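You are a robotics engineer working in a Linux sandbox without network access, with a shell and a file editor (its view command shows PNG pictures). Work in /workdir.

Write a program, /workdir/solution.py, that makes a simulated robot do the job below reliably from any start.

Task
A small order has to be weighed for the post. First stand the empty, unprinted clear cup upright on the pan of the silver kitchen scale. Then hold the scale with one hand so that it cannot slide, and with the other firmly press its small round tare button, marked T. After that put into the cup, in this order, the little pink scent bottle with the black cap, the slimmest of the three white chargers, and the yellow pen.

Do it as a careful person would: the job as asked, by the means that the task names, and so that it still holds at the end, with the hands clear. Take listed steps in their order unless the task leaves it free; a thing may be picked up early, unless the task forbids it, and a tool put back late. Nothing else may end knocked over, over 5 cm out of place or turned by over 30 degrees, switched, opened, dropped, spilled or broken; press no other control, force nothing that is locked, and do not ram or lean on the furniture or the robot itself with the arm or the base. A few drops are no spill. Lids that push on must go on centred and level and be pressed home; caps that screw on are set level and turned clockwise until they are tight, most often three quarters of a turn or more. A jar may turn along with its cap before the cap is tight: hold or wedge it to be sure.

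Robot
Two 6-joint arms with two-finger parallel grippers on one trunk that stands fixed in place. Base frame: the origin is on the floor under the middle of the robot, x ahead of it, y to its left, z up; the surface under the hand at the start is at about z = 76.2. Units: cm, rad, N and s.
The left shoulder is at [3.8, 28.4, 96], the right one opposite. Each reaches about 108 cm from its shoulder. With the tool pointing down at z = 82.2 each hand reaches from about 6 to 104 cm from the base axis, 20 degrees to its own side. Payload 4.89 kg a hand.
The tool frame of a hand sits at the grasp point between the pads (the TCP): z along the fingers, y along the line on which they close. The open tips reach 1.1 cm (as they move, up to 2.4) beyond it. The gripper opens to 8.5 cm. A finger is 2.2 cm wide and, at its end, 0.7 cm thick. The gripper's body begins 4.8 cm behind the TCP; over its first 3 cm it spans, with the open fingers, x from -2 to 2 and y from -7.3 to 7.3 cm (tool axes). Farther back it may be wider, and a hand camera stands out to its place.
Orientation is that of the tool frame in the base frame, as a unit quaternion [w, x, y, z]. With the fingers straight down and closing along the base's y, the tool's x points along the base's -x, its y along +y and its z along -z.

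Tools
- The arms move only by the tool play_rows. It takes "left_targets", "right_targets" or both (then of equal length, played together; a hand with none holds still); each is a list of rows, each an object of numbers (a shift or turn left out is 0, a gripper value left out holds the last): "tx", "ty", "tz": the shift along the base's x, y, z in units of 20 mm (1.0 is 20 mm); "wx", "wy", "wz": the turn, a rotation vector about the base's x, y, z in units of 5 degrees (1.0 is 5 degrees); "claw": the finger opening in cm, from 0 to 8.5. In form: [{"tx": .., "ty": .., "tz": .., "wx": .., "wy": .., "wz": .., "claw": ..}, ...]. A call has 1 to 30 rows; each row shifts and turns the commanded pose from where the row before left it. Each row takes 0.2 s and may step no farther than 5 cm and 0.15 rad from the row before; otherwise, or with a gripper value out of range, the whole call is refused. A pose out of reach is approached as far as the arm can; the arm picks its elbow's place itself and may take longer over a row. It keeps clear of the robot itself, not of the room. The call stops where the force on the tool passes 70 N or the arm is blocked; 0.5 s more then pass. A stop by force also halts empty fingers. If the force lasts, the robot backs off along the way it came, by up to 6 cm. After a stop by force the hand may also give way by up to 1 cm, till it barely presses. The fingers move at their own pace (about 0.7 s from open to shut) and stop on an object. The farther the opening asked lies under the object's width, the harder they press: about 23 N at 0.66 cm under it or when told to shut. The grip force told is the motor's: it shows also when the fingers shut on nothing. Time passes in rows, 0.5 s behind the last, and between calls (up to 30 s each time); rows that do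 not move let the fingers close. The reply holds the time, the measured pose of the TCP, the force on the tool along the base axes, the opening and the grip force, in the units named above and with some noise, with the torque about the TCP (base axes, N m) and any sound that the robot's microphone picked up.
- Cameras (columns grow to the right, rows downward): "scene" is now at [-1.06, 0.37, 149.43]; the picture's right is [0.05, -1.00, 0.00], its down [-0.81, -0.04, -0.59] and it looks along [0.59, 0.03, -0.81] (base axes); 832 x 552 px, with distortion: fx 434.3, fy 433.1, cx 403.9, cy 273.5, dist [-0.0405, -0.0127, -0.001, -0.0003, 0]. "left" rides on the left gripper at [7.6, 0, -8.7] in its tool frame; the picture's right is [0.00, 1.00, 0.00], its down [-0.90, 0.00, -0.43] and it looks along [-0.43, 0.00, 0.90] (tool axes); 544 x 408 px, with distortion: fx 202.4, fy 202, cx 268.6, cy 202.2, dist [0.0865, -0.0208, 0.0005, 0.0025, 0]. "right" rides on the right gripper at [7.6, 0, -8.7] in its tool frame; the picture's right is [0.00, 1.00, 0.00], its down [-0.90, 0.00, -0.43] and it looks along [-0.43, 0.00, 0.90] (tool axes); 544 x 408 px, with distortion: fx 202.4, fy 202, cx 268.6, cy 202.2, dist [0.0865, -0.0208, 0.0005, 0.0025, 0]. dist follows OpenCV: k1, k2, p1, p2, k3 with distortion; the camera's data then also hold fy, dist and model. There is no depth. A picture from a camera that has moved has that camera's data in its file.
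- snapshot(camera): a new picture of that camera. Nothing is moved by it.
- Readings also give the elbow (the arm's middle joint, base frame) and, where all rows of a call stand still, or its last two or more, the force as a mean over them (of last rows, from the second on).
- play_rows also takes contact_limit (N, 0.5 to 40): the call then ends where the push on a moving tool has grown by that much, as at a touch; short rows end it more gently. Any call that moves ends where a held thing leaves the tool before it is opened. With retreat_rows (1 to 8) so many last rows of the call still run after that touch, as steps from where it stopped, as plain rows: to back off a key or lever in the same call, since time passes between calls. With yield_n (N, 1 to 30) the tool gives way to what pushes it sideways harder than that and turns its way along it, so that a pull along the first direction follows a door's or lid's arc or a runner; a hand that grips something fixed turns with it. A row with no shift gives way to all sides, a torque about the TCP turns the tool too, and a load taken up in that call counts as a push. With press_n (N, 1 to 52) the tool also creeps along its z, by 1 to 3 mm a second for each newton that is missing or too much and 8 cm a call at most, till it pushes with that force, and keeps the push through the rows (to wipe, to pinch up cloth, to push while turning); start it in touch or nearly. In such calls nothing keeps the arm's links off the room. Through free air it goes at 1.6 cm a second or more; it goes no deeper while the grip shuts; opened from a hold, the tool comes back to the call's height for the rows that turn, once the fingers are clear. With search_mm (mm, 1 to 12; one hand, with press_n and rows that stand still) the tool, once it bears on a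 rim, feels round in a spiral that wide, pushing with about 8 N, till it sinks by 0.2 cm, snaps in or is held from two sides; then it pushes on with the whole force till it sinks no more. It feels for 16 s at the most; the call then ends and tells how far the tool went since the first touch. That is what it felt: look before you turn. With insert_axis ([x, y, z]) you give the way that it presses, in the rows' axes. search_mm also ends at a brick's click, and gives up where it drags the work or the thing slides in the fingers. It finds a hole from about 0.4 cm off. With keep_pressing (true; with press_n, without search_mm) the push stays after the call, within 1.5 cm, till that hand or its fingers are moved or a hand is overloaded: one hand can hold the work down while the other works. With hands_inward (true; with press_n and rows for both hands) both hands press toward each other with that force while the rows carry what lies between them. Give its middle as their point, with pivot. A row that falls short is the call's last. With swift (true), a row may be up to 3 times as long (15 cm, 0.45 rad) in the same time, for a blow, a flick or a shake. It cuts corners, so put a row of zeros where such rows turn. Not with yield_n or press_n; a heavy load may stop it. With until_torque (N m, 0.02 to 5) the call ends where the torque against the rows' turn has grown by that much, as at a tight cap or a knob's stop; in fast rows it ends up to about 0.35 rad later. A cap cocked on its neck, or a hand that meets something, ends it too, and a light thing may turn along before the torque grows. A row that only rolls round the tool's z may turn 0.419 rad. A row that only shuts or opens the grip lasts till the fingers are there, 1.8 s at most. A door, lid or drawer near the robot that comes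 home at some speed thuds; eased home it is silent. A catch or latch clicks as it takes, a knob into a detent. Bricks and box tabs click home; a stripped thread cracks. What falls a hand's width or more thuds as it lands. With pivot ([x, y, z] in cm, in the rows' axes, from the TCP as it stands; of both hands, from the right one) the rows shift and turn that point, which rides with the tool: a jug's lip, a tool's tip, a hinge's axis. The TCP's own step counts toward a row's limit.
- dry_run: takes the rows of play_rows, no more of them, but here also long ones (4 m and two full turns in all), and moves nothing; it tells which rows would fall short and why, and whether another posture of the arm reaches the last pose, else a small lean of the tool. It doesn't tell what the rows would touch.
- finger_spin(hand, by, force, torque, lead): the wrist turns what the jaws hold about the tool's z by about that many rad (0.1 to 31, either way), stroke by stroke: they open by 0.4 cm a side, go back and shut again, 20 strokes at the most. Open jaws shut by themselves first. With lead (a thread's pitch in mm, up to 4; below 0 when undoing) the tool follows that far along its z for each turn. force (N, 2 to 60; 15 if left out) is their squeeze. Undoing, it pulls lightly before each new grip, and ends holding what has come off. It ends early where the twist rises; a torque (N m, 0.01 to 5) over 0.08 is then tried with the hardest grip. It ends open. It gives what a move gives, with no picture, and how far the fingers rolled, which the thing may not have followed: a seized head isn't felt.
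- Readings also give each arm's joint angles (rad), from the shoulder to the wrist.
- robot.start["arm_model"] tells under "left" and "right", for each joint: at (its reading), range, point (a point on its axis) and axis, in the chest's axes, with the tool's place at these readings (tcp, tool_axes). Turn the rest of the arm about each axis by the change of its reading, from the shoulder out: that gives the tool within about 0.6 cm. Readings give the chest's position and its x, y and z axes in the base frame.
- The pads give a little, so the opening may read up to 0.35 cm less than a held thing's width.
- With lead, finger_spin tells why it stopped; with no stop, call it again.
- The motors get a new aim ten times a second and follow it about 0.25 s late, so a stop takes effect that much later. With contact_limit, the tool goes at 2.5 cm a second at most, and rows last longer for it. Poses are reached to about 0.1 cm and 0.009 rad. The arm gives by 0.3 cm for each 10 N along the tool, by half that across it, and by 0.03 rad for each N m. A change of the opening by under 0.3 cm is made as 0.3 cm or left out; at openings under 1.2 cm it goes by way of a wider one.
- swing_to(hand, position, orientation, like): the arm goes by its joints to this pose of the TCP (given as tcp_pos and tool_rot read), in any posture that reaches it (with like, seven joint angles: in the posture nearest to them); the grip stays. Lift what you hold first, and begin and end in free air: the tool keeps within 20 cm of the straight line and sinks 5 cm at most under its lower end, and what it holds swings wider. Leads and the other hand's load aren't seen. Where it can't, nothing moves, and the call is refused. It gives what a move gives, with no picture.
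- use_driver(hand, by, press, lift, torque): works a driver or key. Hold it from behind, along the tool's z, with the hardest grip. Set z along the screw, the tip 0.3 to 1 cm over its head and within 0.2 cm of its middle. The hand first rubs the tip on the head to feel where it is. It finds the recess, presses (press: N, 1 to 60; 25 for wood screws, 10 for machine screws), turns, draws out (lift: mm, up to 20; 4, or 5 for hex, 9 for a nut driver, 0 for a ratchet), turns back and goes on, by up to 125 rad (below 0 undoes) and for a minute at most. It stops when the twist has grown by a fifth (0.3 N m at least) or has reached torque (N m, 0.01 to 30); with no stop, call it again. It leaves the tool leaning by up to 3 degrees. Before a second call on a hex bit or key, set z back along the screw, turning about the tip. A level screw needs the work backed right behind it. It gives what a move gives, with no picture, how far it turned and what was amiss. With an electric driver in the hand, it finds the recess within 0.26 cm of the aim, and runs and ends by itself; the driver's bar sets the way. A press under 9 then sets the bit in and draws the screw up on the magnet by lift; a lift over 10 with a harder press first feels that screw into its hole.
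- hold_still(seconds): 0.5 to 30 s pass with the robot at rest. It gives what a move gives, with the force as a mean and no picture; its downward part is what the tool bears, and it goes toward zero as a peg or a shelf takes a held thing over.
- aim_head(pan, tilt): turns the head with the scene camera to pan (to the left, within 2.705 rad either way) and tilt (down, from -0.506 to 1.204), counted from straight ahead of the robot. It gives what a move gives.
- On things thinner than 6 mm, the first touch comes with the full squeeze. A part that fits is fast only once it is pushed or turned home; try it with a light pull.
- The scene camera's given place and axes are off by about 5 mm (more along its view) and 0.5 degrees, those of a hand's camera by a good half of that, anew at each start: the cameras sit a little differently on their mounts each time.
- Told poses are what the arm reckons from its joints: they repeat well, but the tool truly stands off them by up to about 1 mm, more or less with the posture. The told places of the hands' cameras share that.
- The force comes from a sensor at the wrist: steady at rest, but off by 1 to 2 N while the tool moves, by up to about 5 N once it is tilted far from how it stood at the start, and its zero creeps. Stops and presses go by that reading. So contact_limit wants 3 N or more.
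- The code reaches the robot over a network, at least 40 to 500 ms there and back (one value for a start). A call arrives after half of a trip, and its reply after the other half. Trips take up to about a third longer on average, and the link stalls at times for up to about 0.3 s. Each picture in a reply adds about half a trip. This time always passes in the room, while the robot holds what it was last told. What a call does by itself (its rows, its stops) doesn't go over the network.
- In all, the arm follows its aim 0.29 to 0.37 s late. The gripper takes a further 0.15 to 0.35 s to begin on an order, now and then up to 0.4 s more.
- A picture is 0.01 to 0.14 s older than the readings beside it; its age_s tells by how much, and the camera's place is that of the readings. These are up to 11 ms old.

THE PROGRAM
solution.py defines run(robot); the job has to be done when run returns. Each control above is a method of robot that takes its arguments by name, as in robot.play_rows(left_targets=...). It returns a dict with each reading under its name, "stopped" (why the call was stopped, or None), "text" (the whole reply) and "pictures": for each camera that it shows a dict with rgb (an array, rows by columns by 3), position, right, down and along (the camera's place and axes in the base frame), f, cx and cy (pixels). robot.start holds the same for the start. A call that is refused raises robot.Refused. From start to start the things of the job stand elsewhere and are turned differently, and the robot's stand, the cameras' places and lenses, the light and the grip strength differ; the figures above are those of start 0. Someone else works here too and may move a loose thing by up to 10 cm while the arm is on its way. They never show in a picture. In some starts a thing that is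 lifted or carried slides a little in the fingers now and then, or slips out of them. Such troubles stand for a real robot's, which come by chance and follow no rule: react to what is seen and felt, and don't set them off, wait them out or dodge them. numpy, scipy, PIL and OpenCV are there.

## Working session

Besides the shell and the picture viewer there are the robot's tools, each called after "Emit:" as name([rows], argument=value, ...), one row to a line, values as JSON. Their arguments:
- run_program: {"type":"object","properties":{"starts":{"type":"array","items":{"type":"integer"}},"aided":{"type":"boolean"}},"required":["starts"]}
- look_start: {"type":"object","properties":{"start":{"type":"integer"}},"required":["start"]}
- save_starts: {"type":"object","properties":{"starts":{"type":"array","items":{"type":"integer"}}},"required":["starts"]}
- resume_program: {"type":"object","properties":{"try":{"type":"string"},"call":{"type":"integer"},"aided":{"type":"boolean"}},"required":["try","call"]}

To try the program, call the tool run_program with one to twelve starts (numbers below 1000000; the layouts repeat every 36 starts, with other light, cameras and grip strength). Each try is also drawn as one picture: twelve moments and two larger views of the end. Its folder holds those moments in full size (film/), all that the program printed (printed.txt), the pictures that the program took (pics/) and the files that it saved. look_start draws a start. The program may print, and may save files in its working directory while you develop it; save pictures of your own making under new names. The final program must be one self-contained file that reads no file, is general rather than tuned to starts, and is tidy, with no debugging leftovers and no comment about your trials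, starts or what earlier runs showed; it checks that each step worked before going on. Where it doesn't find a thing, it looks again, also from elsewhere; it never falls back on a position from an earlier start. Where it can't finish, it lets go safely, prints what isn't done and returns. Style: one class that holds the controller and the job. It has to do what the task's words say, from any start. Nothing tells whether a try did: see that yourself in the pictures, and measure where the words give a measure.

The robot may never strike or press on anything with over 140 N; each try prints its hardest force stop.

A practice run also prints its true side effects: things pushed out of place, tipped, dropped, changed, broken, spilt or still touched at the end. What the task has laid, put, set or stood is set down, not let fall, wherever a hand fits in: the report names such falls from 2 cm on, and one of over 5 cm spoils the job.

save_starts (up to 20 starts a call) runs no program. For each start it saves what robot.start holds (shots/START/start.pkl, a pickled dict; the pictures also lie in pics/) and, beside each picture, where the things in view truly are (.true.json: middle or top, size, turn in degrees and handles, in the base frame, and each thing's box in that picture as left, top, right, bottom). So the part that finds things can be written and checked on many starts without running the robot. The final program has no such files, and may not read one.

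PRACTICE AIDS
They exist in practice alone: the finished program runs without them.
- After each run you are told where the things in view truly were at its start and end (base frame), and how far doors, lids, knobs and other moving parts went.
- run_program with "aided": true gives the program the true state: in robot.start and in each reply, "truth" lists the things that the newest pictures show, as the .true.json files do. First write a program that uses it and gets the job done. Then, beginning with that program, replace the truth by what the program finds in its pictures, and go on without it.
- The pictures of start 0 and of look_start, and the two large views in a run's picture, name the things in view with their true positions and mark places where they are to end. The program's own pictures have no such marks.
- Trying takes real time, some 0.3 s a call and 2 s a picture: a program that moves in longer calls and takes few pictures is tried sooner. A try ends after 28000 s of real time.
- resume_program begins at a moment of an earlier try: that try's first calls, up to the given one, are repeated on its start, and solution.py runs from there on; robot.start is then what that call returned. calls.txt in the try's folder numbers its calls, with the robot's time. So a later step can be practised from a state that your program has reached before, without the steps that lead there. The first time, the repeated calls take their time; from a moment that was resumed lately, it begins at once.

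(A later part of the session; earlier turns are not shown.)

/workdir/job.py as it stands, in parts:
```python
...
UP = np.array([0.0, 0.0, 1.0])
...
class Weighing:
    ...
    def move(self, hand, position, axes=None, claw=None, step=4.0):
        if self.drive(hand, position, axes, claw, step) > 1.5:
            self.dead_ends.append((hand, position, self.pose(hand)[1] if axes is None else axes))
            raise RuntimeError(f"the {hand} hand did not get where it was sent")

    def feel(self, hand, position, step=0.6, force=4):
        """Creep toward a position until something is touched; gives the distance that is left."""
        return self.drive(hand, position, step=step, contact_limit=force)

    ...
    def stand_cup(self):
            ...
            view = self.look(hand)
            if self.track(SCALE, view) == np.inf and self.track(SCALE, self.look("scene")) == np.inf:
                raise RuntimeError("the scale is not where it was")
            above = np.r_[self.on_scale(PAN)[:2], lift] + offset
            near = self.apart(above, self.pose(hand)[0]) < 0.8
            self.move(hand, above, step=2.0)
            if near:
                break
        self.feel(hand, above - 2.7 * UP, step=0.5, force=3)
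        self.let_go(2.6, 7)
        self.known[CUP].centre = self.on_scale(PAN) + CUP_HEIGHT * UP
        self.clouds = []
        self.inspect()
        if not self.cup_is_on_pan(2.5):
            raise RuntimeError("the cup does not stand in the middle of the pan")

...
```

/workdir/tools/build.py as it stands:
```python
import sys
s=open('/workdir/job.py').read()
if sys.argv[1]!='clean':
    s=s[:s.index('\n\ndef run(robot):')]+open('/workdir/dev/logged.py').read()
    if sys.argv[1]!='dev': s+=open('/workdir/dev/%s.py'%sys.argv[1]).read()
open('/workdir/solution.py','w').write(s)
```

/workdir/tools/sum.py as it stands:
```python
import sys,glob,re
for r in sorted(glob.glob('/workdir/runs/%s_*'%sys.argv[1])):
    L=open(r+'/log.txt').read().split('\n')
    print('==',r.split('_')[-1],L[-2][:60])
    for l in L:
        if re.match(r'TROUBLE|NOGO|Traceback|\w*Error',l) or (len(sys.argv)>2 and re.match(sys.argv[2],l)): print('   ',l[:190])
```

Emit:
run_program(starts=[1277,1147,1148,1149,1150,1151,1152,1153,1154,1155], aided=true)

```text
start 1277: the program ran to its end; ended at 717 s after 275 calls; force stops 0; side effects: none; picture: runs/044_start1277/film.png
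truly, at the start (base frame, cm): plain clear cup middle [96.5, -48.7, 82.9], turned 147.0 degrees; kitchen scale pan top [72.1, -19.3, 78.0], turned 141.0 degrees; kitchen scale middle [73.3, -17.9, 77.1], turned 141.0 degrees; kitchen scale tare button middle [74.4, -7.8, 78.1], slid to -0.0 (shut 0.0, open 0.2); pink scent bottle middle [82.1, 42.9, 79.2], turned -45.0 degrees; slim white charger middle [71.1, 20.4, 79.6], turned -135.0 degrees; yellow pen middle [93.8, 44.2, 84.4], turned -46.0 degrees; spray button middle [83.9, 37.3, 98.0], slid to -0.0 (shut 0.0, open 0.6); big mostly teal gum bag middle [64.3, 34.8, 82.5], turned -45.0 degrees; black mouse middle [65.1, 22.9, 78.0], turned -42.0 degrees; big white charger middle [78.2, 22.9, 81.2], turned -104.0 degrees; mixed gum bag middle [70.9, 42.7, 80.8], turned -45.0 degrees; charger cable plug middle [79.2, 27.0, 81.2], turned -104.0 degrees; gum packet middle [52.0, 48.6, 82.3], turned -17.0 degrees; gum packet middle [55.2, 49.7, 82.5], turned -27.0 degrees; gum packet middle [58.3, 44.1, 78.3], turned -85.0 degrees
truly, at the end (base frame, cm): plain clear cup middle [72.9, -19.8, 84.7], turned 156.0 degrees; kitchen scale pan top [72.1, -19.3, 78.0], turned 141.0 degrees; kitchen scale middle [73.3, -17.9, 77.1], turned 141.0 degrees; kitchen scale tare button middle [74.4, -7.8, 78.1], slid to -0.0 (shut 0.0, open 0.2); pink scent bottle middle [72.3, -21.2, 81.5], turned -34.0 degrees; slim white charger middle [74.3, -19.1, 81.4], turned -24.0 degrees; yellow pen middle [73.8, -19.6, 85.2], turned -60.0 degrees; part filled bag middle [52.8, 56.7, 82.4]; gum packet middle [52.0, 48.6, 82.3], turned -17.0 degrees; gum packet middle [55.2, 49.7, 82.5], turned -27.0 degrees; gum packet middle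 [53.5, 50.2, 82.0], turned -145.0 degrees; gum packet middle [48.8, 52.3, 80.7], turned -75.0 degrees; gum packet middle [51.7, 56.1, 80.9], turned 115.0 degrees; gum packet middle [50.5, 49.5, 80.3], turned 163.0 degrees; gum packet middle [58.5, 50.9, 81.9], turned -165.0 degrees; gum packet middle [45.3, 56.2, 80.5], turned -127.0 degrees
truly, parts that move: kitchen scale tare button slides from 0 (shut) to 2 (open) mm: -0 at the start, -0 to -0 on the way, -0 at the end; spray button slides from 0 (shut) to 6 (open) mm: -0 at the start, -0 to -0 on the way, -0 at the end
Could not yet put the slim white charger into the cup: something is in the way at the slim white charger.
The order is weighed.

start 1147: the program ran to its end; ended at 501 s after 216 calls; force stops 0; side effects: none; picture: runs/044_start1147/film.png
truly, at the start (base frame, cm): plain clear cup middle [31.0, -36.4, 82.9], turned 58.0 degrees; kitchen scale pan top [37.2, 5.2, 78.0], turned 178.0 degrees; kitchen scale middle [37.3, 7.0, 77.1], turned 178.0 degrees; kitchen scale tare button middle [32.1, 15.8, 78.1], slid to -0.0 (shut 0.0, open 0.2); pink scent bottle middle [83.4, 37.2, 79.2], turned -90.0 degrees; slim white charger middle [59.7, 29.1, 79.6], turned 180.0 degrees; yellow pen middle [92.5, 29.9, 84.4], turned -91.0 degrees; spray button middle [80.7, 32.0, 98.0], slid to -0.0 (shut 0.0, open 0.6); big white charger middle [66.5, 25.8, 81.2], turned -149.0 degrees; charger cable plug middle [70.1, 28.0, 81.2], turned -149.0 degrees; big mostly teal gum bag middle [65.1, 44.1, 82.5], turned -90.0 degrees; short coiled cable middle [67.7, 27.2, 79.2], turned -50.0 degrees; gum packet middle [52.6, -17.9, 76.9], turned -93.0 degrees; gum packet middle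 [55.5, -17.9, 76.9], turned -92.0 degrees; gum packet middle [52.6, -12.0, 76.9], turned -81.0 degrees; gum packet middle [58.4, -17.9, 76.9], turned -97.0 degrees
truly, at the end (base frame, cm): plain clear cup middle [37.1, 5.4, 84.7], turned 54.0 degrees; kitchen scale pan top [37.2, 5.2, 78.0], turned 178.0 degrees; kitchen scale middle [37.3, 7.0, 77.1], turned 178.0 degrees; kitchen scale tare button middle [32.1, 15.8, 78.1], slid to -0.0 (shut 0.0, open 0.2); pink scent bottle middle [39.0, 4.7, 81.4], turned -48.0 degrees; slim white charger middle [36.7, 5.9, 79.4], turned 60.0 degrees; yellow pen middle [39.6, 6.5, 85.6], turned -137.0 degrees; big mostly teal gum bag middle [65.1, 44.1, 82.5], turned -90.0 degrees; gum packet middle [66.2, 62.5, 82.3], turned -62.0 degrees; calculator middle [57.0, -58.0, 77.2], turned -98.0 degrees; flat empty bag middle [56.1, -44.0, 76.4]; gum packet middle [69.2, 61.0, 82.5], turned -72.0 degrees; gum packet middle [63.3, 59.0, 78.3], turned 150.0 degrees; gum packet middle [62.9, 64.2, 79.5], turned -74.0 degrees; gum packet middle [68.1, 61.9, 81.2], turned 140.0 degrees; gum packet middle [65.7, 64.2, 80.3], turned 118.0 degrees
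truly, parts that move: kitchen scale tare button slides from 0 (shut) to 2 (open) mm: -0 at the start, -0 to -0 on the way, -0 at the end; spray button slides from 0 (shut) to 6 (open) mm: -0 at the start, -0 to -0 on the way, -0 at the end
The order is weighed.

start 1148: the program ran to its end; ended at 538 s after 249 calls; force stops 0; side effects: none; picture: runs/044_start1148/film.png
truly, at the start (base frame, cm): plain clear cup middle [37.8, -38.6, 82.9], turned 15.0 degrees; kitchen scale pan top [33.5, 1.4, 78.0], turned 63.0 degrees; kitchen scale middle [35.1, 0.6, 77.1], turned 63.0 degrees; kitchen scale tare button middle [45.3, 1.5, 78.1], slid to -0.0 (shut 0.0, open 0.2); pink scent bottle middle [88.4, 37.2, 79.2], turned -90.0 degrees; slim white charger middle [64.7, 29.1, 79.6], turned 180.0 degrees; yellow pen middle [97.5, 29.9, 84.4], turned -91.0 degrees; spray button middle [85.7, 32.0, 98.0], slid to -0.0 (shut 0.0, open 0.6); gum packet middle [57.6, -17.9, 76.9], turned -93.0 degrees; small white charger middle [64.3, 20.4, 80.5], turned 80.0 degrees; long coiled cable middle [63.5, 20.0, 80.0], turned -90.0 degrees; gum packet middle [60.5, -17.9, 76.9], turned -92.0 degrees; narrow coiled cable middle [58.7, 22.5, 78.4], turned 90.0 degrees; gum packet middle [57.6, -12.0, 76.9], turned -81.0 degrees; gum packet middle [63.4, -17.9, 76.9], turned -97.0 degrees; gum packet middle [60.5, -12.0, 76.9], turned -83.0 degrees
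truly, at the end (base frame, cm): plain clear cup middle [33.6, 1.8, 84.7], turned 19.0 degrees; kitchen scale pan top [33.5, 1.4, 78.0], turned 63.0 degrees; kitchen scale middle [35.1, 0.6, 77.1], turned 63.0 degrees; kitchen scale tare button middle [45.3, 1.5, 78.1], slid to -0.0 (shut 0.0, open 0.2); pink scent bottle middle [35.1, 0.4, 81.4], turned -38.0 degrees; slim white charger middle [33.4, 2.3, 79.4], turned 44.0 degrees; yellow pen middle [32.5, 2.1, 85.2], turned -135.0 degrees; big mostly teal gum bag middle [70.1, 44.1, 82.5], turned -90.0 degrees; calculator middle [62.0, -58.0, 77.2], turned -98.0 degrees; flat empty bag middle [61.1, -44.0, 76.4]; gum packet middle [71.2, 62.5, 82.3], turned -62.0 degrees; gum packet middle [68.3, 59.0, 78.3], turned 150.0 degrees; gum packet middle [67.9, 64.2, 79.5], turned -74.0 degrees; gum packet middle [74.2, 61.0, 82.5], turned -72.0 degrees; gum packet middle [66.1, 65.5, 78.3], turned -159.0 degrees; black mouse middle [62.2, 35.1, 78.0], turned -87.0 degrees
truly, parts that move: kitchen scale tare button slides from 0 (shut) to 2 (open) mm: -0 at the start, -0 to -0 on the way, -0 at the end; spray button slides from 0 (shut) to 6 (open) mm: -0 at the start, -0 to -0 on the way, -0 at the end
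Could not yet stand the cup on the scale: the cup has moved.
The order is weighed.

start 1149: the program ran to its end; ended at 469 s after 238 calls; force stops 0; side effects: none; picture: runs/044_start1149/film.png
truly, at the start (base frame, cm): plain clear cup middle [34.6, -37.2, 82.9], turned -91.0 degrees; kitchen scale pan top [35.3, 1.2, 78.0], turned -86.0 degrees; kitchen scale middle [33.5, 1.1, 77.1], turned -86.0 degrees; kitchen scale tare button middle [25.4, -5.1, 78.1], slid to -0.0 (shut 0.0, open 0.2); pink scent bottle middle [88.4, 42.2, 79.2], turned -90.0 degrees; slim white charger middle [64.7, 34.1, 79.6], turned 180.0 degrees; yellow pen middle [97.5, 34.9, 84.4], turned -91.0 degrees; gum packet middle [57.6, -12.9, 76.9], turned -93.0 degrees; gum packet middle [60.5, -12.9, 76.9], turned -92.0 degrees; gum packet middle [63.4, -12.9, 76.9], turned -97.0 degrees; gum packet middle [57.6, -7.0, 76.9], turned -81.0 degrees; gum packet middle [66.3, -12.9, 76.9], turned -94.0 degrees; gum packet middle [60.5, -7.0, 76.9], turned -83.0 degrees; white gum tray middle [62.0, -7.0, 77.7], turned -90.0 degrees; small white charger middle [64.3, 25.4, 80.5], turned 80.0 degrees; narrow coiled cable middle [58.7, 27.5, 78.4], turned 90.0 degrees
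truly, at the end (base frame, cm): plain clear cup middle [35.8, 0.6, 84.7], turned -97.0 degrees; kitchen scale middle [33.5, 1.1, 77.1], turned -86.0 degrees; kitchen scale tare button middle [25.4, -5.1, 78.1], slid to -0.0 (shut 0.0, open 0.2); pink scent bottle middle [36.4, 1.1, 81.4], turned -29.0 degrees; slim white charger middle [36.0, -1.4, 81.4], turned -87.0 degrees; yellow pen middle [38.2, 1.2, 85.5], turned -150.0 degrees; big mostly teal gum bag middle [70.1, 49.1, 82.5], turned -90.0 degrees; calculator middle [62.0, -53.0, 77.2], turned -98.0 degrees; black mouse middle [62.2, 40.1, 78.0], turned -87.0 degrees; flat empty bag middle [61.1, -39.0, 76.4]; gum packet middle [71.2, 67.5, 82.3], turned -62.0 degrees; gum packet middle [68.3, 64.0, 78.3], turned 150.0 degrees; gum packet middle [67.9, 69.2, 79.5], turned -74.0 degrees; gum packet middle [74.2, 66.0, 82.5], turned -72.0 degrees; gum packet middle [72.4, 59.9, 78.3], turned -130.0 degrees; gum packet middle [73.1, 66.9, 81.2], turned 140.0 degrees
truly, parts that move: kitchen scale tare button slides from 0 (shut) to 2 (open) mm: -0 at the start, -0 to -0 on the way, -0 at the end; spray button slides from 0 (shut) to 6 (open) mm: -0 at the start, -0 to -0 on the way, -0 at the end
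Could not yet stand the cup on the scale: the cup has moved.
The order is weighed.

start 1150: the program ran to its end; ended at 510 s after 227 calls; force stops 0; side effects: none; picture: runs/044_start1150/film.png
truly, at the start (base frame, cm): plain clear cup middle [35.4, -41.4, 82.9], turned 140.0 degrees; kitchen scale pan top [32.8, 2.8, 78.0], turned -1.0 degrees; kitchen scale middle [32.8, 1.0, 77.1], turned -1.0 degrees; kitchen scale tare button middle [38.1, -7.7, 78.1], slid to -0.0 (shut 0.0, open 0.2); pink scent bottle middle [83.4, 37.2, 79.2], turned -90.0 degrees; slim white charger middle [59.7, 29.1, 79.6], turned 180.0 degrees; yellow pen middle [92.5, 29.9, 84.4], turned -91.0 degrees; spray button middle [80.7, 32.0, 98.0], slid to -0.0 (shut 0.0, open 0.6); big white charger middle [66.5, 25.8, 81.2], turned -149.0 degrees; small white charger middle [59.3, 20.4, 80.5], turned 80.0 degrees; long coiled cable middle [58.5, 20.0, 80.0], turned -90.0 degrees; charger cable plug middle [70.1, 28.0, 81.2], turned -149.0 degrees; vitamin box middle [70.0, 17.2, 81.4], turned -93.0 degrees; magenta basket middle [62.7, 21.4, 79.9], turned -90.0 degrees; short coiled cable middle [67.7, 27.2, 79.2], turned -50.0 degrees; narrow coiled cable middle [53.7, 22.5, 78.4], turned 90.0 degrees
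truly, at the end (base frame, cm): plain clear cup middle [32.6, 2.9, 84.7], turned 140.0 degrees; kitchen scale pan top [32.8, 2.8, 78.0], turned -1.0 degrees; kitchen scale middle [32.8, 1.0, 77.1], turned -1.0 degrees; kitchen scale tare button middle [38.1, -7.7, 78.1], slid to -0.0 (shut 0.0, open 0.2); pink scent bottle middle [34.4, 1.9, 81.4], turned -34.0 degrees; slim white charger middle [32.4, 3.3, 79.4], turned 53.0 degrees; yellow pen middle [35.2, 3.5, 85.7], turned -142.0 degrees; big mostly teal gum bag middle [65.1, 44.1, 82.5], turned -90.0 degrees; gum packet middle [66.2, 62.5, 82.3], turned -62.0 degrees; calculator middle [57.0, -58.0, 77.2], turned -98.0 degrees; flat empty bag middle [56.1, -44.0, 76.4]; gum packet middle [69.2, 61.0, 82.5], turned -72.0 degrees; gum packet middle [63.3, 59.0, 78.3], turned 150.0 degrees; gum packet middle [62.9, 64.2, 79.5], turned -74.0 degrees; gum packet middle [68.1, 61.9, 81.2], turned 140.0 degrees; gum packet middle [65.7, 64.2, 80.3], turned 118.0 degrees
truly, parts that move: kitchen scale tare button slides from 0 (shut) to 2 (open) mm: -0 at the start, -0 to -0 on the way, -0 at the end; spray button slides from 0 (shut) to 6 (open) mm: -0 at the start, -0 to -0 on the way, -0 at the end
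The order is weighed.

start 1151: the program ran to its end; ended at 505 s after 217 calls; force stops 0; side effects: none; picture: runs/044_start1151/film.png
truly, at the start (base frame, cm): plain clear cup middle [43.6, -30.2, 82.9], turned -71.0 degrees; kitchen scale pan top [39.9, 6.6, 78.0], turned -28.0 degrees; kitchen scale middle [39.0, 5.0, 77.1], turned -28.0 degrees; kitchen scale tare button middle [39.7, -5.2, 78.1], slid to -0.0 (shut 0.0, open 0.2); pink scent bottle middle [88.4, 42.2, 79.2], turned -90.0 degrees; slim white charger middle [64.7, 34.1, 79.6], turned 180.0 degrees; yellow pen middle [97.5, 34.9, 84.4], turned -91.0 degrees; gum packet middle [57.6, -12.9, 76.9], turned -93.0 degrees; gum packet middle [60.5, -12.9, 76.9], turned -92.0 degrees; gum packet middle [63.4, -12.9, 76.9], turned -97.0 degrees; gum packet middle [57.6, -7.0, 76.9], turned -81.0 degrees; gum packet middle [60.5, -7.0, 76.9], turned -83.0 degrees; gum packet middle [66.3, -12.9, 76.9], turned -94.0 degrees; white gum tray middle [62.0, -7.0, 77.7], turned -90.0 degrees; gum packet middle [63.4, -7.0, 76.9], turned -92.0 degrees; small white charger middle [64.3, 25.4, 80.5], turned 80.0 degrees
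truly, at the end (base frame, cm): plain clear cup middle [39.7, 6.8, 84.7], turned -73.0 degrees; kitchen scale pan top [39.9, 6.6, 78.0], turned -28.0 degrees; kitchen scale middle [39.0, 5.0, 77.1], turned -28.0 degrees; kitchen scale tare button middle [39.7, -5.2, 78.1], slid to -0.0 (shut 0.0, open 0.2); pink scent bottle middle [41.4, 5.5, 81.4], turned -30.0 degrees; slim white charger middle [39.4, 7.3, 79.4], turned 49.0 degrees; yellow pen middle [42.3, 7.1, 85.7], turned -145.0 degrees; big mostly teal gum bag middle [70.1, 49.1, 82.5], turned -90.0 degrees; calculator middle [62.0, -53.0, 77.2], turned -98.0 degrees; black mouse middle [62.2, 40.1, 78.0], turned -87.0 degrees; flat empty bag middle [61.1, -39.0, 76.4]; gum packet middle [71.2, 67.5, 82.3], turned -62.0 degrees; gum packet middle [68.3, 64.0, 78.3], turned 150.0 degrees; gum packet middle [67.9, 69.2, 79.5], turned -74.0 degrees; gum packet middle [74.2, 66.0, 82.5], turned -72.0 degrees; gum packet middle [72.4, 59.9, 78.3], turned -130.0 degrees
truly, parts that move: kitchen scale tare button slides from 0 (shut) to 2 (open) mm: -0 at the start, -0 to -0 on the way, -0 at the end; spray button slides from 0 (shut) to 6 (open) mm: -0 at the start, -0 to -0 on the way, -0 at the end
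The order is weighed.

start 1152: the program ran to its end; ended at 462 s after 217 calls; force stops 0; side effects: none; picture: runs/044_start1152/film.png
truly, at the start (base frame, cm): plain clear cup middle [41.7, -31.1, 82.9], turned 120.0 degrees; kitchen scale pan top [29.3, -12.1, 78.0], turned 171.0 degrees; kitchen scale middle [29.6, -10.3, 77.1], turned 171.0 degrees; kitchen scale tare button middle [25.6, -0.9, 78.1], slid to -0.0 (shut 0.0, open 0.2); pink scent bottle middle [83.4, 37.2, 79.2], turned -90.0 degrees; slim white charger middle [59.7, 29.1, 79.6], turned 180.0 degrees; yellow pen middle [92.5, 29.9, 84.4], turned -91.0 degrees; spray button middle [80.7, 32.0, 98.0], slid to -0.0 (shut 0.0, open 0.6); small white charger middle [59.3, 20.4, 80.5], turned 80.0 degrees; long coiled cable middle [58.5, 20.0, 80.0], turned -90.0 degrees; narrow coiled cable middle [53.7, 22.5, 78.4], turned 90.0 degrees; big white charger middle [66.5, 25.8, 81.2], turned -149.0 degrees; vitamin box middle [70.0, 17.2, 81.4], turned -93.0 degrees; magenta basket middle [62.7, 21.4, 79.9], turned -90.0 degrees; flat white case middle [54.4, 22.8, 77.3], turned -90.0 degrees; silver tin middle [60.4, 17.8, 77.9], turned -90.0 degrees
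truly, at the end (base frame, cm): plain clear cup middle [29.3, -12.1, 84.7], turned 120.0 degrees; kitchen scale pan top [29.3, -12.1, 78.0], turned 171.0 degrees; kitchen scale middle [29.6, -10.3, 77.1], turned 171.0 degrees; kitchen scale tare button middle [25.6, -0.9, 78.1], slid to -0.0 (shut 0.0, open 0.2); pink scent bottle middle [30.3, -14.0, 81.4], turned -91.0 degrees; slim white charger middle [29.2, -11.7, 79.4], turned 29.0 degrees; yellow pen middle [31.3, -12.1, 85.4], turned 88.0 degrees; big mostly teal gum bag middle [65.1, 44.1, 82.5], turned -90.0 degrees; gum packet middle [66.2, 62.5, 82.3], turned -62.0 degrees; calculator middle [57.0, -58.0, 77.2], turned -98.0 degrees; flat empty bag middle [56.1, -44.0, 76.4]; gum packet middle [69.2, 61.0, 82.5], turned -72.0 degrees; gum packet middle [63.3, 59.0, 78.3], turned 150.0 degrees; gum packet middle [62.9, 64.2, 79.5], turned -74.0 degrees; gum packet middle [68.1, 61.9, 81.2], turned 140.0 degrees; gum packet middle [65.7, 64.2, 80.3], turned 118.0 degrees
truly, parts that move: kitchen scale tare button slides from 0 (shut) to 2 (open) mm: -0 at the start, -0 to -0 on the way, -0 at the end; spray button slides from 0 (shut) to 6 (open) mm: -0 at the start, -0 to -0 on the way, -0 at the end
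The order is weighed.

start 1153: the program ran to its end; ended at 516 s after 251 calls; force stops 0; side effects: none; picture: runs/044_start1153/film.png
truly, at the start (base frame, cm): plain clear cup middle [35.1, -34.1, 82.9], turned 21.0 degrees; kitchen scale pan top [31.9, 2.5, 78.0], turned 152.0 degrees; kitchen scale middle [32.7, 4.1, 77.1], turned 152.0 degrees; kitchen scale tare button middle [31.8, 14.3, 78.1], slid to -0.0 (shut 0.0, open 0.2); pink scent bottle middle [83.4, 37.2, 79.2], turned -90.0 degrees; slim white charger middle [59.7, 29.1, 79.6], turned 180.0 degrees; yellow pen middle [92.5, 29.9, 84.4], turned -91.0 degrees; spray button middle [80.7, 32.0, 98.0], slid to -0.0 (shut 0.0, open 0.6); gum packet middle [55.5, -17.9, 76.9], turned -92.0 degrees; gum packet middle [58.4, -17.9, 76.9], turned -97.0 degrees; gum packet middle [52.6, -17.9, 76.9], turned -93.0 degrees; gum packet middle [61.3, -17.9, 76.9], turned -94.0 degrees; gum packet middle [55.5, -12.0, 76.9], turned -83.0 degrees; white gum tray middle [57.0, -12.0, 77.7], turned -90.0 degrees; gum packet middle [58.4, -12.0, 76.9], turned -92.0 degrees; gum packet middle [52.6, -12.0, 76.9], turned -81.0 degrees
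truly, at the end (base frame, cm): plain clear cup middle [31.7, 2.7, 84.7], turned 25.0 degrees; kitchen scale middle [32.7, 4.1, 77.1], turned 152.0 degrees; kitchen scale tare button middle [31.8, 14.3, 78.1], slid to -0.0 (shut 0.0, open 0.2); pink scent bottle middle [33.4, 1.5, 81.4], turned -52.0 degrees; slim white charger middle [31.4, 3.1, 79.4], turned 56.0 degrees; yellow pen middle [34.2, 3.2, 85.6], turned -171.0 degrees; big mostly teal gum bag middle [65.1, 44.1, 82.5], turned -90.0 degrees; gum packet middle [66.2, 62.5, 82.3], turned -62.0 degrees; calculator middle [57.0, -58.0, 77.2], turned -98.0 degrees; flat empty bag middle [56.1, -44.0, 76.4]; gum packet middle [69.2, 61.0, 82.5], turned -72.0 degrees; gum packet middle [63.3, 59.0, 78.3], turned 150.0 degrees; gum packet middle [62.9, 64.2, 79.5], turned -74.0 degrees; gum packet middle [68.1, 61.9, 81.2], turned 140.0 degrees; gum packet middle [65.7, 64.2, 80.3], turned 118.0 degrees; gum packet middle [61.1, 65.5, 78.3], turned -159.0 degrees
truly, parts that move: kitchen scale tare button slides from 0 (shut) to 2 (open) mm: -0 at the start, -0 to -0 on the way, -0 at the end; spray button slides from 0 (shut) to 6 (open) mm: -0 at the start, -0 to -0 on the way, -0 at the end
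Could not yet stand the cup on the scale: the cup has moved.
The order is weighed.

start 1154: the program ran to its end; ended at 520 s after 217 calls; force stops 0; side effects: none; picture: runs/044_start1154/film.png
truly, at the start (base frame, cm): plain clear cup middle [34.2, -28.5, 82.9], turned -136.0 degrees; kitchen scale pan top [28.9, -7.0, 78.0], turned 81.0 degrees; kitchen scale middle [30.7, -7.3, 77.1], turned 81.0 degrees; kitchen scale tare button middle [40.0, -3.2, 78.1], slid to -0.0 (shut 0.0, open 0.2); pink scent bottle middle [83.4, 32.2, 79.2], turned -90.0 degrees; slim white charger middle [59.7, 24.1, 79.6], turned 180.0 degrees; yellow pen middle [92.5, 24.9, 84.4], turned -91.0 degrees; spray button middle [80.7, 27.0, 98.0], slid to -0.0 (shut 0.0, open 0.6); big mostly teal gum bag middle [65.0, 39.1, 82.5], turned -90.0 degrees; big white charger middle [66.5, 20.8, 81.2], turned -149.0 degrees; charger cable plug middle [70.1, 23.0, 81.2], turned -149.0 degrees; gum packet middle [58.4, -22.9, 76.9], turned -97.0 degrees; gum packet middle [55.5, -22.9, 76.9], turned -92.0 degrees; gum packet middle [61.3, -22.9, 76.9], turned -94.0 degrees; gum packet middle [52.6, -22.9, 76.9], turned -93.0 degrees; short coiled cable middle [67.7, 22.2, 79.2], turned -50.0 degrees
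truly, at the end (base frame, cm): plain clear cup middle [28.9, -7.2, 84.7], turned -134.0 degrees; kitchen scale middle [30.7, -7.3, 77.1], turned 81.0 degrees; kitchen scale tare button middle [40.0, -3.2, 78.1], slid to -0.0 (shut 0.0, open 0.2); pink scent bottle middle [29.5, -7.6, 81.3], turned -90.0 degrees; slim white charger middle [28.7, -8.7, 83.8], turned -172.0 degrees; yellow pen middle [32.1, -6.6, 86.0], turned -166.0 degrees; gum packet middle [66.2, 57.5, 82.3], turned -62.0 degrees; flat empty bag middle [56.1, -49.0, 76.4]; gum packet middle [62.9, 59.2, 79.5], turned -74.0 degrees; gum packet middle [69.2, 56.0, 82.5], turned -72.0 degrees; gum packet middle [65.7, 59.2, 80.3], turned 118.0 degrees; gum packet middle [63.3, 54.0, 78.3], turned 150.0 degrees; gum packet middle [68.1, 56.9, 81.2], turned 140.0 degrees; gum packet middle [61.1, 60.5, 78.3], turned -159.0 degrees; big mostly teal gum bag middle [65.0, 39.1, 82.5], turned -90.0 degrees; gum packet middle [58.9, 64.1, 78.3], turned 177.0 degrees
truly, parts that move: kitchen scale tare button slides from 0 (shut) to 2 (open) mm: -0 at the start, -0 to -0 on the way, -0 at the end; spray button slides from 0 (shut) to 6 (open) mm: -0 at the start, -0 to -0 on the way, -0 at the end
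The order is weighed.

start 1155: the program ran to its end; ended at 481 s after 215 calls; force stops 0; side effects: none; picture: runs/044_start1155/film.png
truly, at the start (base frame, cm): plain clear cup middle [49.8, -24.7, 82.9], turned -82.0 degrees; kitchen scale pan top [33.5, 12.3, 78.0], turned 16.0 degrees; kitchen scale middle [34.0, 10.6, 77.1], turned 16.0 degrees; kitchen scale tare button middle [41.7, 3.9, 78.1], slid to -0.0 (shut 0.0, open 0.2); pink scent bottle middle [88.4, 42.2, 79.2], turned -90.0 degrees; slim white charger middle [64.7, 34.1, 79.6], turned 180.0 degrees; yellow pen middle [97.5, 34.9, 84.4], turned -91.0 degrees; black mouse middle [62.2, 40.1, 78.0], turned -87.0 degrees; spray button middle [85.7, 37.0, 98.0], slid to -0.0 (shut 0.0, open 0.6); narrow coiled cable middle [58.7, 27.5, 78.4], turned 90.0 degrees; small white charger middle [64.3, 25.4, 80.5], turned 80.0 degrees; big mostly teal gum bag middle [70.1, 49.1, 82.5], turned -90.0 degrees; long coiled cable middle [63.5, 25.0, 80.0], turned -90.0 degrees; flat white case middle [59.4, 27.8, 77.3], turned -90.0 degrees; big white charger middle [71.5, 30.8, 81.2], turned -149.0 degrees; lime plastic token middle [53.2, 27.4, 76.4], turned -90.0 degrees
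truly, at the end (base frame, cm): plain clear cup middle [33.1, 12.4, 84.7], turned -80.0 degrees; kitchen scale pan top [33.5, 12.3, 78.0], turned 16.0 degrees; kitchen scale middle [34.0, 10.6, 77.1], turned 16.0 degrees; kitchen scale tare button middle [41.7, 3.9, 78.1], slid to -0.0 (shut 0.0, open 0.2); pink scent bottle middle [34.8, 11.2, 81.4], turned -21.0 degrees; slim white charger middle [32.8, 12.9, 79.4], turned 48.0 degrees; yellow pen middle [35.7, 12.8, 85.7], turned -131.0 degrees; big mostly teal gum bag middle [70.1, 49.1, 82.5], turned -90.0 degrees; calculator middle [62.0, -53.0, 77.2], turned -98.0 degrees; black mouse middle [62.2, 40.1, 78.0], turned -87.0 degrees; flat empty bag middle [61.1, -39.0, 76.4]; gum packet middle [71.2, 67.5, 82.3], turned -62.0 degrees; gum packet middle [68.3, 64.0, 78.3], turned 150.0 degrees; gum packet middle [67.9, 69.2, 79.5], turned -74.0 degrees; gum packet middle [74.2, 66.0, 82.5], turned -72.0 degrees; gum packet middle [72.4, 59.9, 78.3], turned -130.0 degrees
truly, parts that move: kitchen scale tare button slides from 0 (shut) to 2 (open) mm: -0 at the start, -0 to -0 on the way, -0 at the end; spray button slides from 0 (shut) to 6 (open) mm: -0 at the start, -0 to -0 on the way, -0 at the end
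The order is weighed.
```

```bash
cd /workdir && python tools/sum.py 044 'GRASP pink|RELEASE|TRUTH' | cut -c1-165; for r in runs/044_*; do echo $r; grep -E '^go.*touch' $r/log.txt | awk '{print "   ",$0}' | cut -c1-120 | tail -n +4; done | head -70
```

```text
== start1147 END t 500.9 cpu 141.03
    NOGO right [32.06 15.93 79.9] [0.38 -0.14 -0.91]
    GRASP pink scent bottle 0.76 [83.36 37.29 79.35] [-0.03 -0.03 1.0] -> [83.01 38.09 82.89] z [0.18 -0.53 -0.83] y [0.96 0.28 0.03] w 2.5 cost 0.5
    RELEASE [0.98 -0.42 -0.71] z [0.43 -0.25 -0.87] spot [1.3 -0.75] fall 5.51
    RELEASE [-1.32 0.71 2.03] z [-0.0 -0.0 -1.0] spot [-1.3 0.75] fall 12.79
    RELEASE [0.69 1.85 1.78] z [0.3 -0.17 -0.94] spot [1.05 1.82] fall 0.0
== start1148 END t 538.0 cpu 153.11
    TROUBLE RuntimeError('the cup has moved')
    GRASP pink scent bottle 0.58 [88.64 37.2 79.24] [-0.05 -0.03 1.0] -> [88.28 38.01 82.77] z [0.16 -0.54 -0.83] y [0.98 0.21 0.05] w 2.5 cost 0.86
    RELEASE [0.92 -0.58 -0.78] z [0.43 -0.25 -0.87] spot [1.3 -0.75] fall 5.68
    RELEASE [-1.25 0.72 1.96] z [-0.0 -0.0 -1.0] spot [-1.3 0.75] fall 12.96
    RELEASE [-1.69 -1.12 1.62] z [0.41 -0.41 -0.82] spot [-1.05 -1.82] fall 0.0
== start1149 END t 468.8 cpu 145.34
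    TROUBLE RuntimeError('the cup has moved')
    GRASP pink scent bottle 0.72 [88.76 42.3 79.03] [-0.03 -0.03 1.0] -> [88.56 43.11 82.57] z [0.09 -0.54 -0.83] y [0.99 0.13 0.03] w 2.5 cost 0.58
    RELEASE [1.36 -0.84 -0.79] z [0.43 -0.25 -0.87] spot [1.82 -1.05] fall 5.83
    RELEASE [-0.69 0.42 1.59] z [-0.0 -0.0 -1.0] spot [-0.69 0.4] fall 11.84
    RELEASE [1.22 1.81 1.48] z [0.35 -0.35 -0.87] spot [1.05 1.82] fall 0.0
== start1150 END t 509.6 cpu 142.75
    GRASP pink scent bottle 0.65 [83.51 37.21 79.48] [-0.04 -0.01 1.0] -> [83.23 38.08 83.01] z [0.12 -0.56 -0.82] y [0.99 0.14 0.04] w 2.5 cost 0.52
    RELEASE [0.95 -0.44 -0.73] z [0.43 -0.25 -0.87] spot [1.3 -0.75] fall 5.6
    RELEASE [-1.21 0.59 1.99] z [-0.0 -0.0 -1.0] spot [-1.3 0.75] fall 12.74
    RELEASE [1.34 1.77 1.82] z [0.43 -0.25 -0.87] spot [1.05 1.82] fall 0.0
== start1151 END t 505.1 cpu 139.77
    GRASP pink scent bottle 0.73 [88.34 42.36 79.44] [-0.04 -0.03 1.0] -> [88.24 43.18 82.98] z [0.02 -0.55 -0.84] y [1.0 -0.03 0.04] w 2.5 cost 0.69
    RELEASE [1.0 -0.52 -0.79] z [0.43 -0.25 -0.87] spot [1.3 -0.75] fall 5.38
    RELEASE [-1.37 0.8 2.04] z [-0.0 -0.0 -1.0] spot [-1.3 0.75] fall 12.98
    RELEASE [1.19 1.85 1.64] z [0.43 -0.25 -0.87] spot [1.05 1.82] fall 0.0
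== start1152 END t 462.3 cpu 135.93
    GRASP pink scent bottle 0.67 [83.33 37.38 79.44] [-0.04 -0.03 1.0] -> [82.92 38.17 82.97] z [0.2 -0.52 -0.83] y [0.95 0.3 0.04] w 2.5 cost 0.51
    RELEASE [0.59 -0.92 -0.77] z [0.25 -0.43 -0.87] spot [0.75 -1.3] fall 5.45
    RELEASE [-0.78 1.28 2.02] z [-0.0 -0.0 -1.0] spot [-0.75 1.3] fall 12.2
    RELEASE [1.72 0.49 1.72] z [-0.3 0.3 -0.91] spot [1.82 1.05] fall 0.0
== start1153 END t 516.3 cpu 162.05
    TROUBLE RuntimeError('the cup has moved')
    GRASP pink scent bottle 0.64 [83.27 37.45 79.56] [-0.03 -0.03 1.0] -> [82.88 38.22 83.09] z [0.2 -0.52 -0.83] y [0.95 0.3 0.04] w 2.5 cost 0.5
    RELEASE [0.93 -0.56 -0.8] z [0.43 -0.25 -0.87] spot [1.3 -0.75] fall 5.4
    RELEASE [-1.28 0.78 2.02] z [-0.0 -0.0 -1.0] spot [-1.3 0.75] fall 12.64
    RELEASE [1.28 1.79 1.72] z [0.35 -0.35 -0.87] spot [1.05 1.82] fall 0.0
== start1154 END t 519.8 cpu 140.59
    GRASP pink scent bottle 0.63 [83.59 32.32 79.43] [-0.05 -0.03 1.0] -> [83.19 33.1 82.96] z [0.19 -0.53 -0.83] y [0.96 0.26 0.05] w 2.5 cost 0.54
    RELEASE [0.84 -1.26 -0.87] z [0.21 -0.37 -0.91] spot [0.75 -1.3] fall 5.39
    RELEASE [-0.64 1.31 2.05] z [-0.0 -0.0 -1.0] spot [-0.75 1.3] fall 12.62
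    RELEASE [1.9 0.82 1.62] z [0.35 -0.35 -0.87] spot [1.82 1.05] fall 0.0
== start1155 END t 481.1 cpu 135.39
    GRASP pink scent bottle 0.75 [88.28 42.2 79.65] [-0.03 -0.03 1.0] -> [88.13 43.01 83.19] z [0.05 -0.55 -0.83] y [1.0 0.05 0.03] w 2.5 cost 0.59
    RELEASE [1.01 -0.52 -0.79] z [0.43 -0.25 -0.87] spot [1.3 -0.75] fall 5.31
    RELEASE [-1.29 0.71 2.01] z [-0.0 -0.0 -1.0] spot [-1.3 0.75] fall 13.19
    RELEASE [1.23 1.71 1.66] z [0.43 -0.25 -0.87] spot [1.05 1.82] fall 0.0
== start1277 END t 716.6 cpu 170.58
    GRASP pink scent bottle 0.81 [82.24 42.91 79.44] [0.0 -0.01 1.0] -> [81.61 43.53 82.97] z [0.39 -0.41 -0.83] y [0.73 0.69 0.01] w 2.5 cost 1.81
    RELEASE [1.43 -0.8 -0.83] z [0.43 -0.25 -0.87] spot [1.82 -1.05] fall 5.58
    TROUBLE RuntimeError('something is in the way at the slim white charger')
    RELEASE [-0.94 0.53 1.73] z [0.3 -0.17 -0.94] spot [-0.69 0.4] fall 12.61
    RELEASE [-0.74 -1.83 1.63] z [0.43 -0.25 -0.87] spot [-1.05 -1.82] fall 0.0
    RELEASE [1.35 1.73 1.63] z [0.35 -0.35 -0.87] spot [1.05 1.82] fall 0.0
    RELEASE [1.11 -0.01 1.63] z [0.43 -0.25 -0.87] spot [0.8 0.0] fall 0.0
    RELEASE [-0.74 1.81 1.63] z [0.43 -0.25 -0.87] spot [-1.05 1.82] fall 0.0
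runs/044_start1147
    go l [37.77 7.34 92.99] [0.3 -0.17 -0.94] e1.25 F [-0.4 0.4 1.5] w 1.07 t 478.6 touch
runs/044_start1148
    go l [31.8 0.83 93.21] [0.41 -0.41 -0.81] e1.73 F [0.0 1.3 1.0] w 1.08 t 511.5 touch
runs/044_start1149
    go l [64.74 34.06 79.88] [0.0 -0.0 -1.0] e0.81 F [0.2 -0.1 0.7] w 7.07 t 325.9 touch
runs/044_start1150
    go l [33.95 4.64 93.03] [0.43 -0.25 -0.87] e0.08 F [-0.3 -0.1 1.1] w 1.08 t 482.8 touch
runs/044_start1151
    go l [40.82 8.74 92.81] [0.44 -0.25 -0.86] e0.15 F [0.0 -1.5 1.5] w 1.08 t 475.5 touch
runs/044_start1152
    go l [59.67 29.19 80.17] [0.0 -0.0 -1.0] e0.47 F [0.2 0.2 0.0] w 7.13 t 306.6 touch
    go l [31.05 -11.48 93.09] [-0.3 0.31 -0.9] e2.06 F [0.5 -0.3 2.3] w 1.08 t 435.5 touch
runs/044_start1153
runs/044_start1154
    go l [30.95 -6.2 92.89] [0.35 -0.36 -0.87] e0.15 F [0.7 -0.8 1.9] w 1.08 t 492.4 touch
runs/044_start1155
runs/044_start1277
    go l [71.35 20.99 80.37] [0.46 -0.13 -0.88] e4.17 F [1.5 1.1 -0.8] w 3.71 t 373.4 touch
    go l [72.26 -21.54 92.8] [0.43 -0.25 -0.86] e6.12 F [1.1 0.7 1.1] w 1.08 t 580.1 touch
    go l [74.23 -18.12 92.8] [0.35 -0.36 -0.87] e4.72 F [1.5 1.0 0.9] w 1.08 t 613.3 touch
    go l [74.06 -19.81 92.8] [0.43 -0.26 -0.87] e6.26 F [1.5 0.4 1.1] w 1.08 t 643.2 touch
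    go l [72.25 -18.06 92.8] [0.44 -0.25 -0.86] e0.30 F [1.1 0.9 0.9] w 1.08 t 684.7 touch
```

```bash
cd /workdir && awk '/STEP put the slim/{p=1} /STEP put the yellow/{p=0} p' runs/044_start1277/log.txt | grep -E 'GRASP|HOVER|touch|grip|TROUBLE|TRUTH' | cut -c1-200; grep -h 'TRUTH' runs/044_*/log.txt | grep -v -E 'plain clear|pink scent|slim white|yellow pen|kitchen scale' | cut -c1-130
```

```text
GRASP slim white charger 0.71 [72.2 20.76 79.58] [-0.8 -0.51 0.33] -> [71.4 20.99 81.07] z [0.47 -0.13 -0.87] y [-0.61 0.67 -0.43] w 2.6 cost 9.7
HOVER 0.45 [72.15 20.77 79.61]
go l [71.35 20.99 80.37] [0.46 -0.13 -0.88] e4.17 F [1.5 1.1 -0.8] w 3.71 t 373.4 touch
TROUBLE RuntimeError('something is in the way at the slim white charger')
      TRUTH slim white charger [71.1 20.4 79.6] -> [70.8 20.7 79.6] -136.0 0
      TRUTH small white charger [77.0 14.0 80.5] -> [76.5 14.2 80.5] 123.0 0
      TRUTH long coiled cable [76.7 13.1 80.0] -> [76.1 13.3 80.0] -47.0 3
      TRUTH narrow coiled cable [71.6 11.5 78.4] -> [71.0 11.8 78.4] 133.0 0
      TRUTH flat white case [71.8 12.2 77.3] -> [71.3 12.5 77.3] -47.0 0
      TRUTH purple power bank [76.1 22.7 77.6] -> [75.8 22.9 77.6] -46.0 0
      TRUTH magenta basket [78.7 17.1 79.9] -> [78.2 17.2 79.9] -47.0 0
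GRASP slim white charger 0.83 [71.37 21.25 80.08] [-0.73 -0.68 -0.0] -> [70.79 20.71 81.38] z [0.0 0.0 -1.0] y [0.73 0.68 0.0] w 6.0 cost 4.52
HOVER 0.54 [71.37 21.3 79.99]
grip left 0 6.01 29.5 [0.1, 0.5, 0.1]
grip left 6.81 6.88 0.0 [0.4, 0.6, -0.3]
      TRUTH plain clear cup [72.7 -19.5 84.7] -> [72.9 -19.8 84.7] 156.0 0
      TRUTH pink scent bottle [73.2 -19.9 81.3] -> [72.4 -21.4 81.5] -32.0 29
      TRUTH slim white charger [70.8 20.7 79.6] -> [74.0 -19.0 81.4] 77.0 90
      TRUTH small white charger [77.0 14.0 80.5] -> [76.5 14.2 80.5] 123.0 0
      TRUTH long coiled cable [76.7 13.1 80.0] -> [76.1 13.3 80.0] -47.0 3
      TRUTH narrow coiled cable [71.6 11.5 78.4] -> [71.0 11.8 78.4] 133.0 0
      TRUTH flat white case [71.8 12.2 77.3] -> [71.3 12.5 77.3] -47.0 0
      TRUTH purple power bank [76.1 22.7 77.6] -> [75.8 22.9 77.6] -46.0 0
      TRUTH magenta basket [78.7 17.1 79.9] -> [78.2 17.2 79.9] -47.0 0
```

```bash
cd /workdir && cp job.py dev/job_clean2.py && python tools/build.py dev && python - <<'E'
s=open('solution.py').read()
a="        self.feel(hand, above - 2.7 * UP, step=0.5, force=3)\n"
assert s.count(a)==1
open('solution.py','w').write(s.replace(a,"        self.move(hand, above + 1.3 * UP, step=0.5)\n"))
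E
```

```text
(no output)
```

Emit:
run_program(starts=[1156], aided=true)

```text
start 1156: the program ran to its end; ended at 465 s after 233 calls; force stops 0; side effects: none; picture: runs/045_start1156/film.png
truly, at the start (base frame, cm): 
truly, at the end (base frame, cm): plain clear cup middle [41.7, -22.1, 84.7], turned -2.0 degrees; kitchen scale pan top [41.9, -22.6, 78.0], turned -164.0 degrees; kitchen scale middle [41.4, -20.9, 77.1], turned -164.0 degrees; kitchen scale tare button middle [33.7, -14.2, 78.1], slid to -0.0 (shut 0.0, open 0.2); pink scent bottle middle [42.7, -24.0, 81.4], turned -76.0 degrees; slim white charger middle [41.3, -21.8, 79.4], turned -161.0 degrees; yellow pen middle [40.8, -24.3, 85.5], turned -152.0 degrees; flat empty bag middle [61.1, -49.0, 76.4]; gum packet middle [71.1, 57.5, 82.3], turned -62.0 degrees; black scent cap middle [42.7, -24.0, 85.6], turned -76.0 degrees; gum packet middle [67.8, 59.2, 79.5], turned -74.0 degrees; gum packet middle [63.8, 64.1, 78.3], turned 177.0 degrees; gum packet middle [66.1, 60.5, 78.3], turned -159.0 degrees; gum packet middle [68.3, 54.0, 78.3], turned 150.0 degrees; calculator middle [62.0, -63.0, 77.2], turned -98.0 degrees; big mostly teal gum bag middle [70.0, 39.2, 82.5], turned -90.0 degrees
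truly, parts that move: kitchen scale tare button slides from 0 (shut) to 2 (open) mm: -0 at the start, -0 to -0 on the way, -0 at the end; spray button slides from 0 (shut) to 6 (open) mm: -0 at the start, -0 to -0 on the way, -0 at the end
The order is weighed.
```

```bash
cd /workdir && grep -B4 -A3 -m2 'grip right [23]' runs/045_start1156/log.txt | cut -c1-150; grep -B3 -m1 'grip right [23]' runs/044_start1147/log.txt | cut -c1-150; sed -i 's/above + 1.3 \* UP, step=0.5/above + 5.5 * UP, step=0.5/' solution.py; grep -n 'above + 5.5' solution.py
```

```text
DETECT scale 1 0.80 [41.45 -20.89 78.0] [-0.96 -0.28 -0.0] | 0.47 [39.95 -15.77 78.0] [-0.96 -0.28 -0.0]
TRACK scale 0.07 0.8 [41.45 -20.89 78.0]
go r [43.22 -17.89 92.35] [-0.03 -0.1 -0.99] e0.06 F [0.5 -0.5 0.0] w 0.3 t 87.0 
go r [43.22 -17.89 93.65] [-0.03 -0.1 -0.99] e0.09 F [0.2 -0.5 -0.6] w 0.3 t 88.4 
grip right 2.9 2.89 0.1 [1.0, -0.6, -0.1]
go r [43.24 -17.81 100.69] [-0.03 -0.1 -0.99] e0.01 F [0.5 0.0 0.1] w 2.89 t 92.2 
go r [43.25 -17.81 105.0] [-0.03 -0.1 -0.99] e0.05 F [0.8 -0.5 -0.2] w 2.89 t 93.6 
go r [36.02 -8.51 105.0] [0.0 -0.0 -1.0] e0.07 F [0.6 -0.2 0.2] w 8.51 t 96.3 
TRACK scale 0.09 0.78 [37.29 7.06 78.0]
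go r [37.23 10.16 92.35] [0.0 -0.11 -0.99] e0.05 F [-0.2 0.0 -0.3] w 0.52 t 98.8 
go r [37.23 10.16 89.65] [0.0 -0.11 -0.99] e0.98 F [-0.1 -0.3 0.2] w 0.52 t 100.8 touch
grip right 3.15 3.19 0.0 [-0.5, -0.1, -0.2]
1009:        self.move(hand, above + 5.5 * UP, step=0.5)
```

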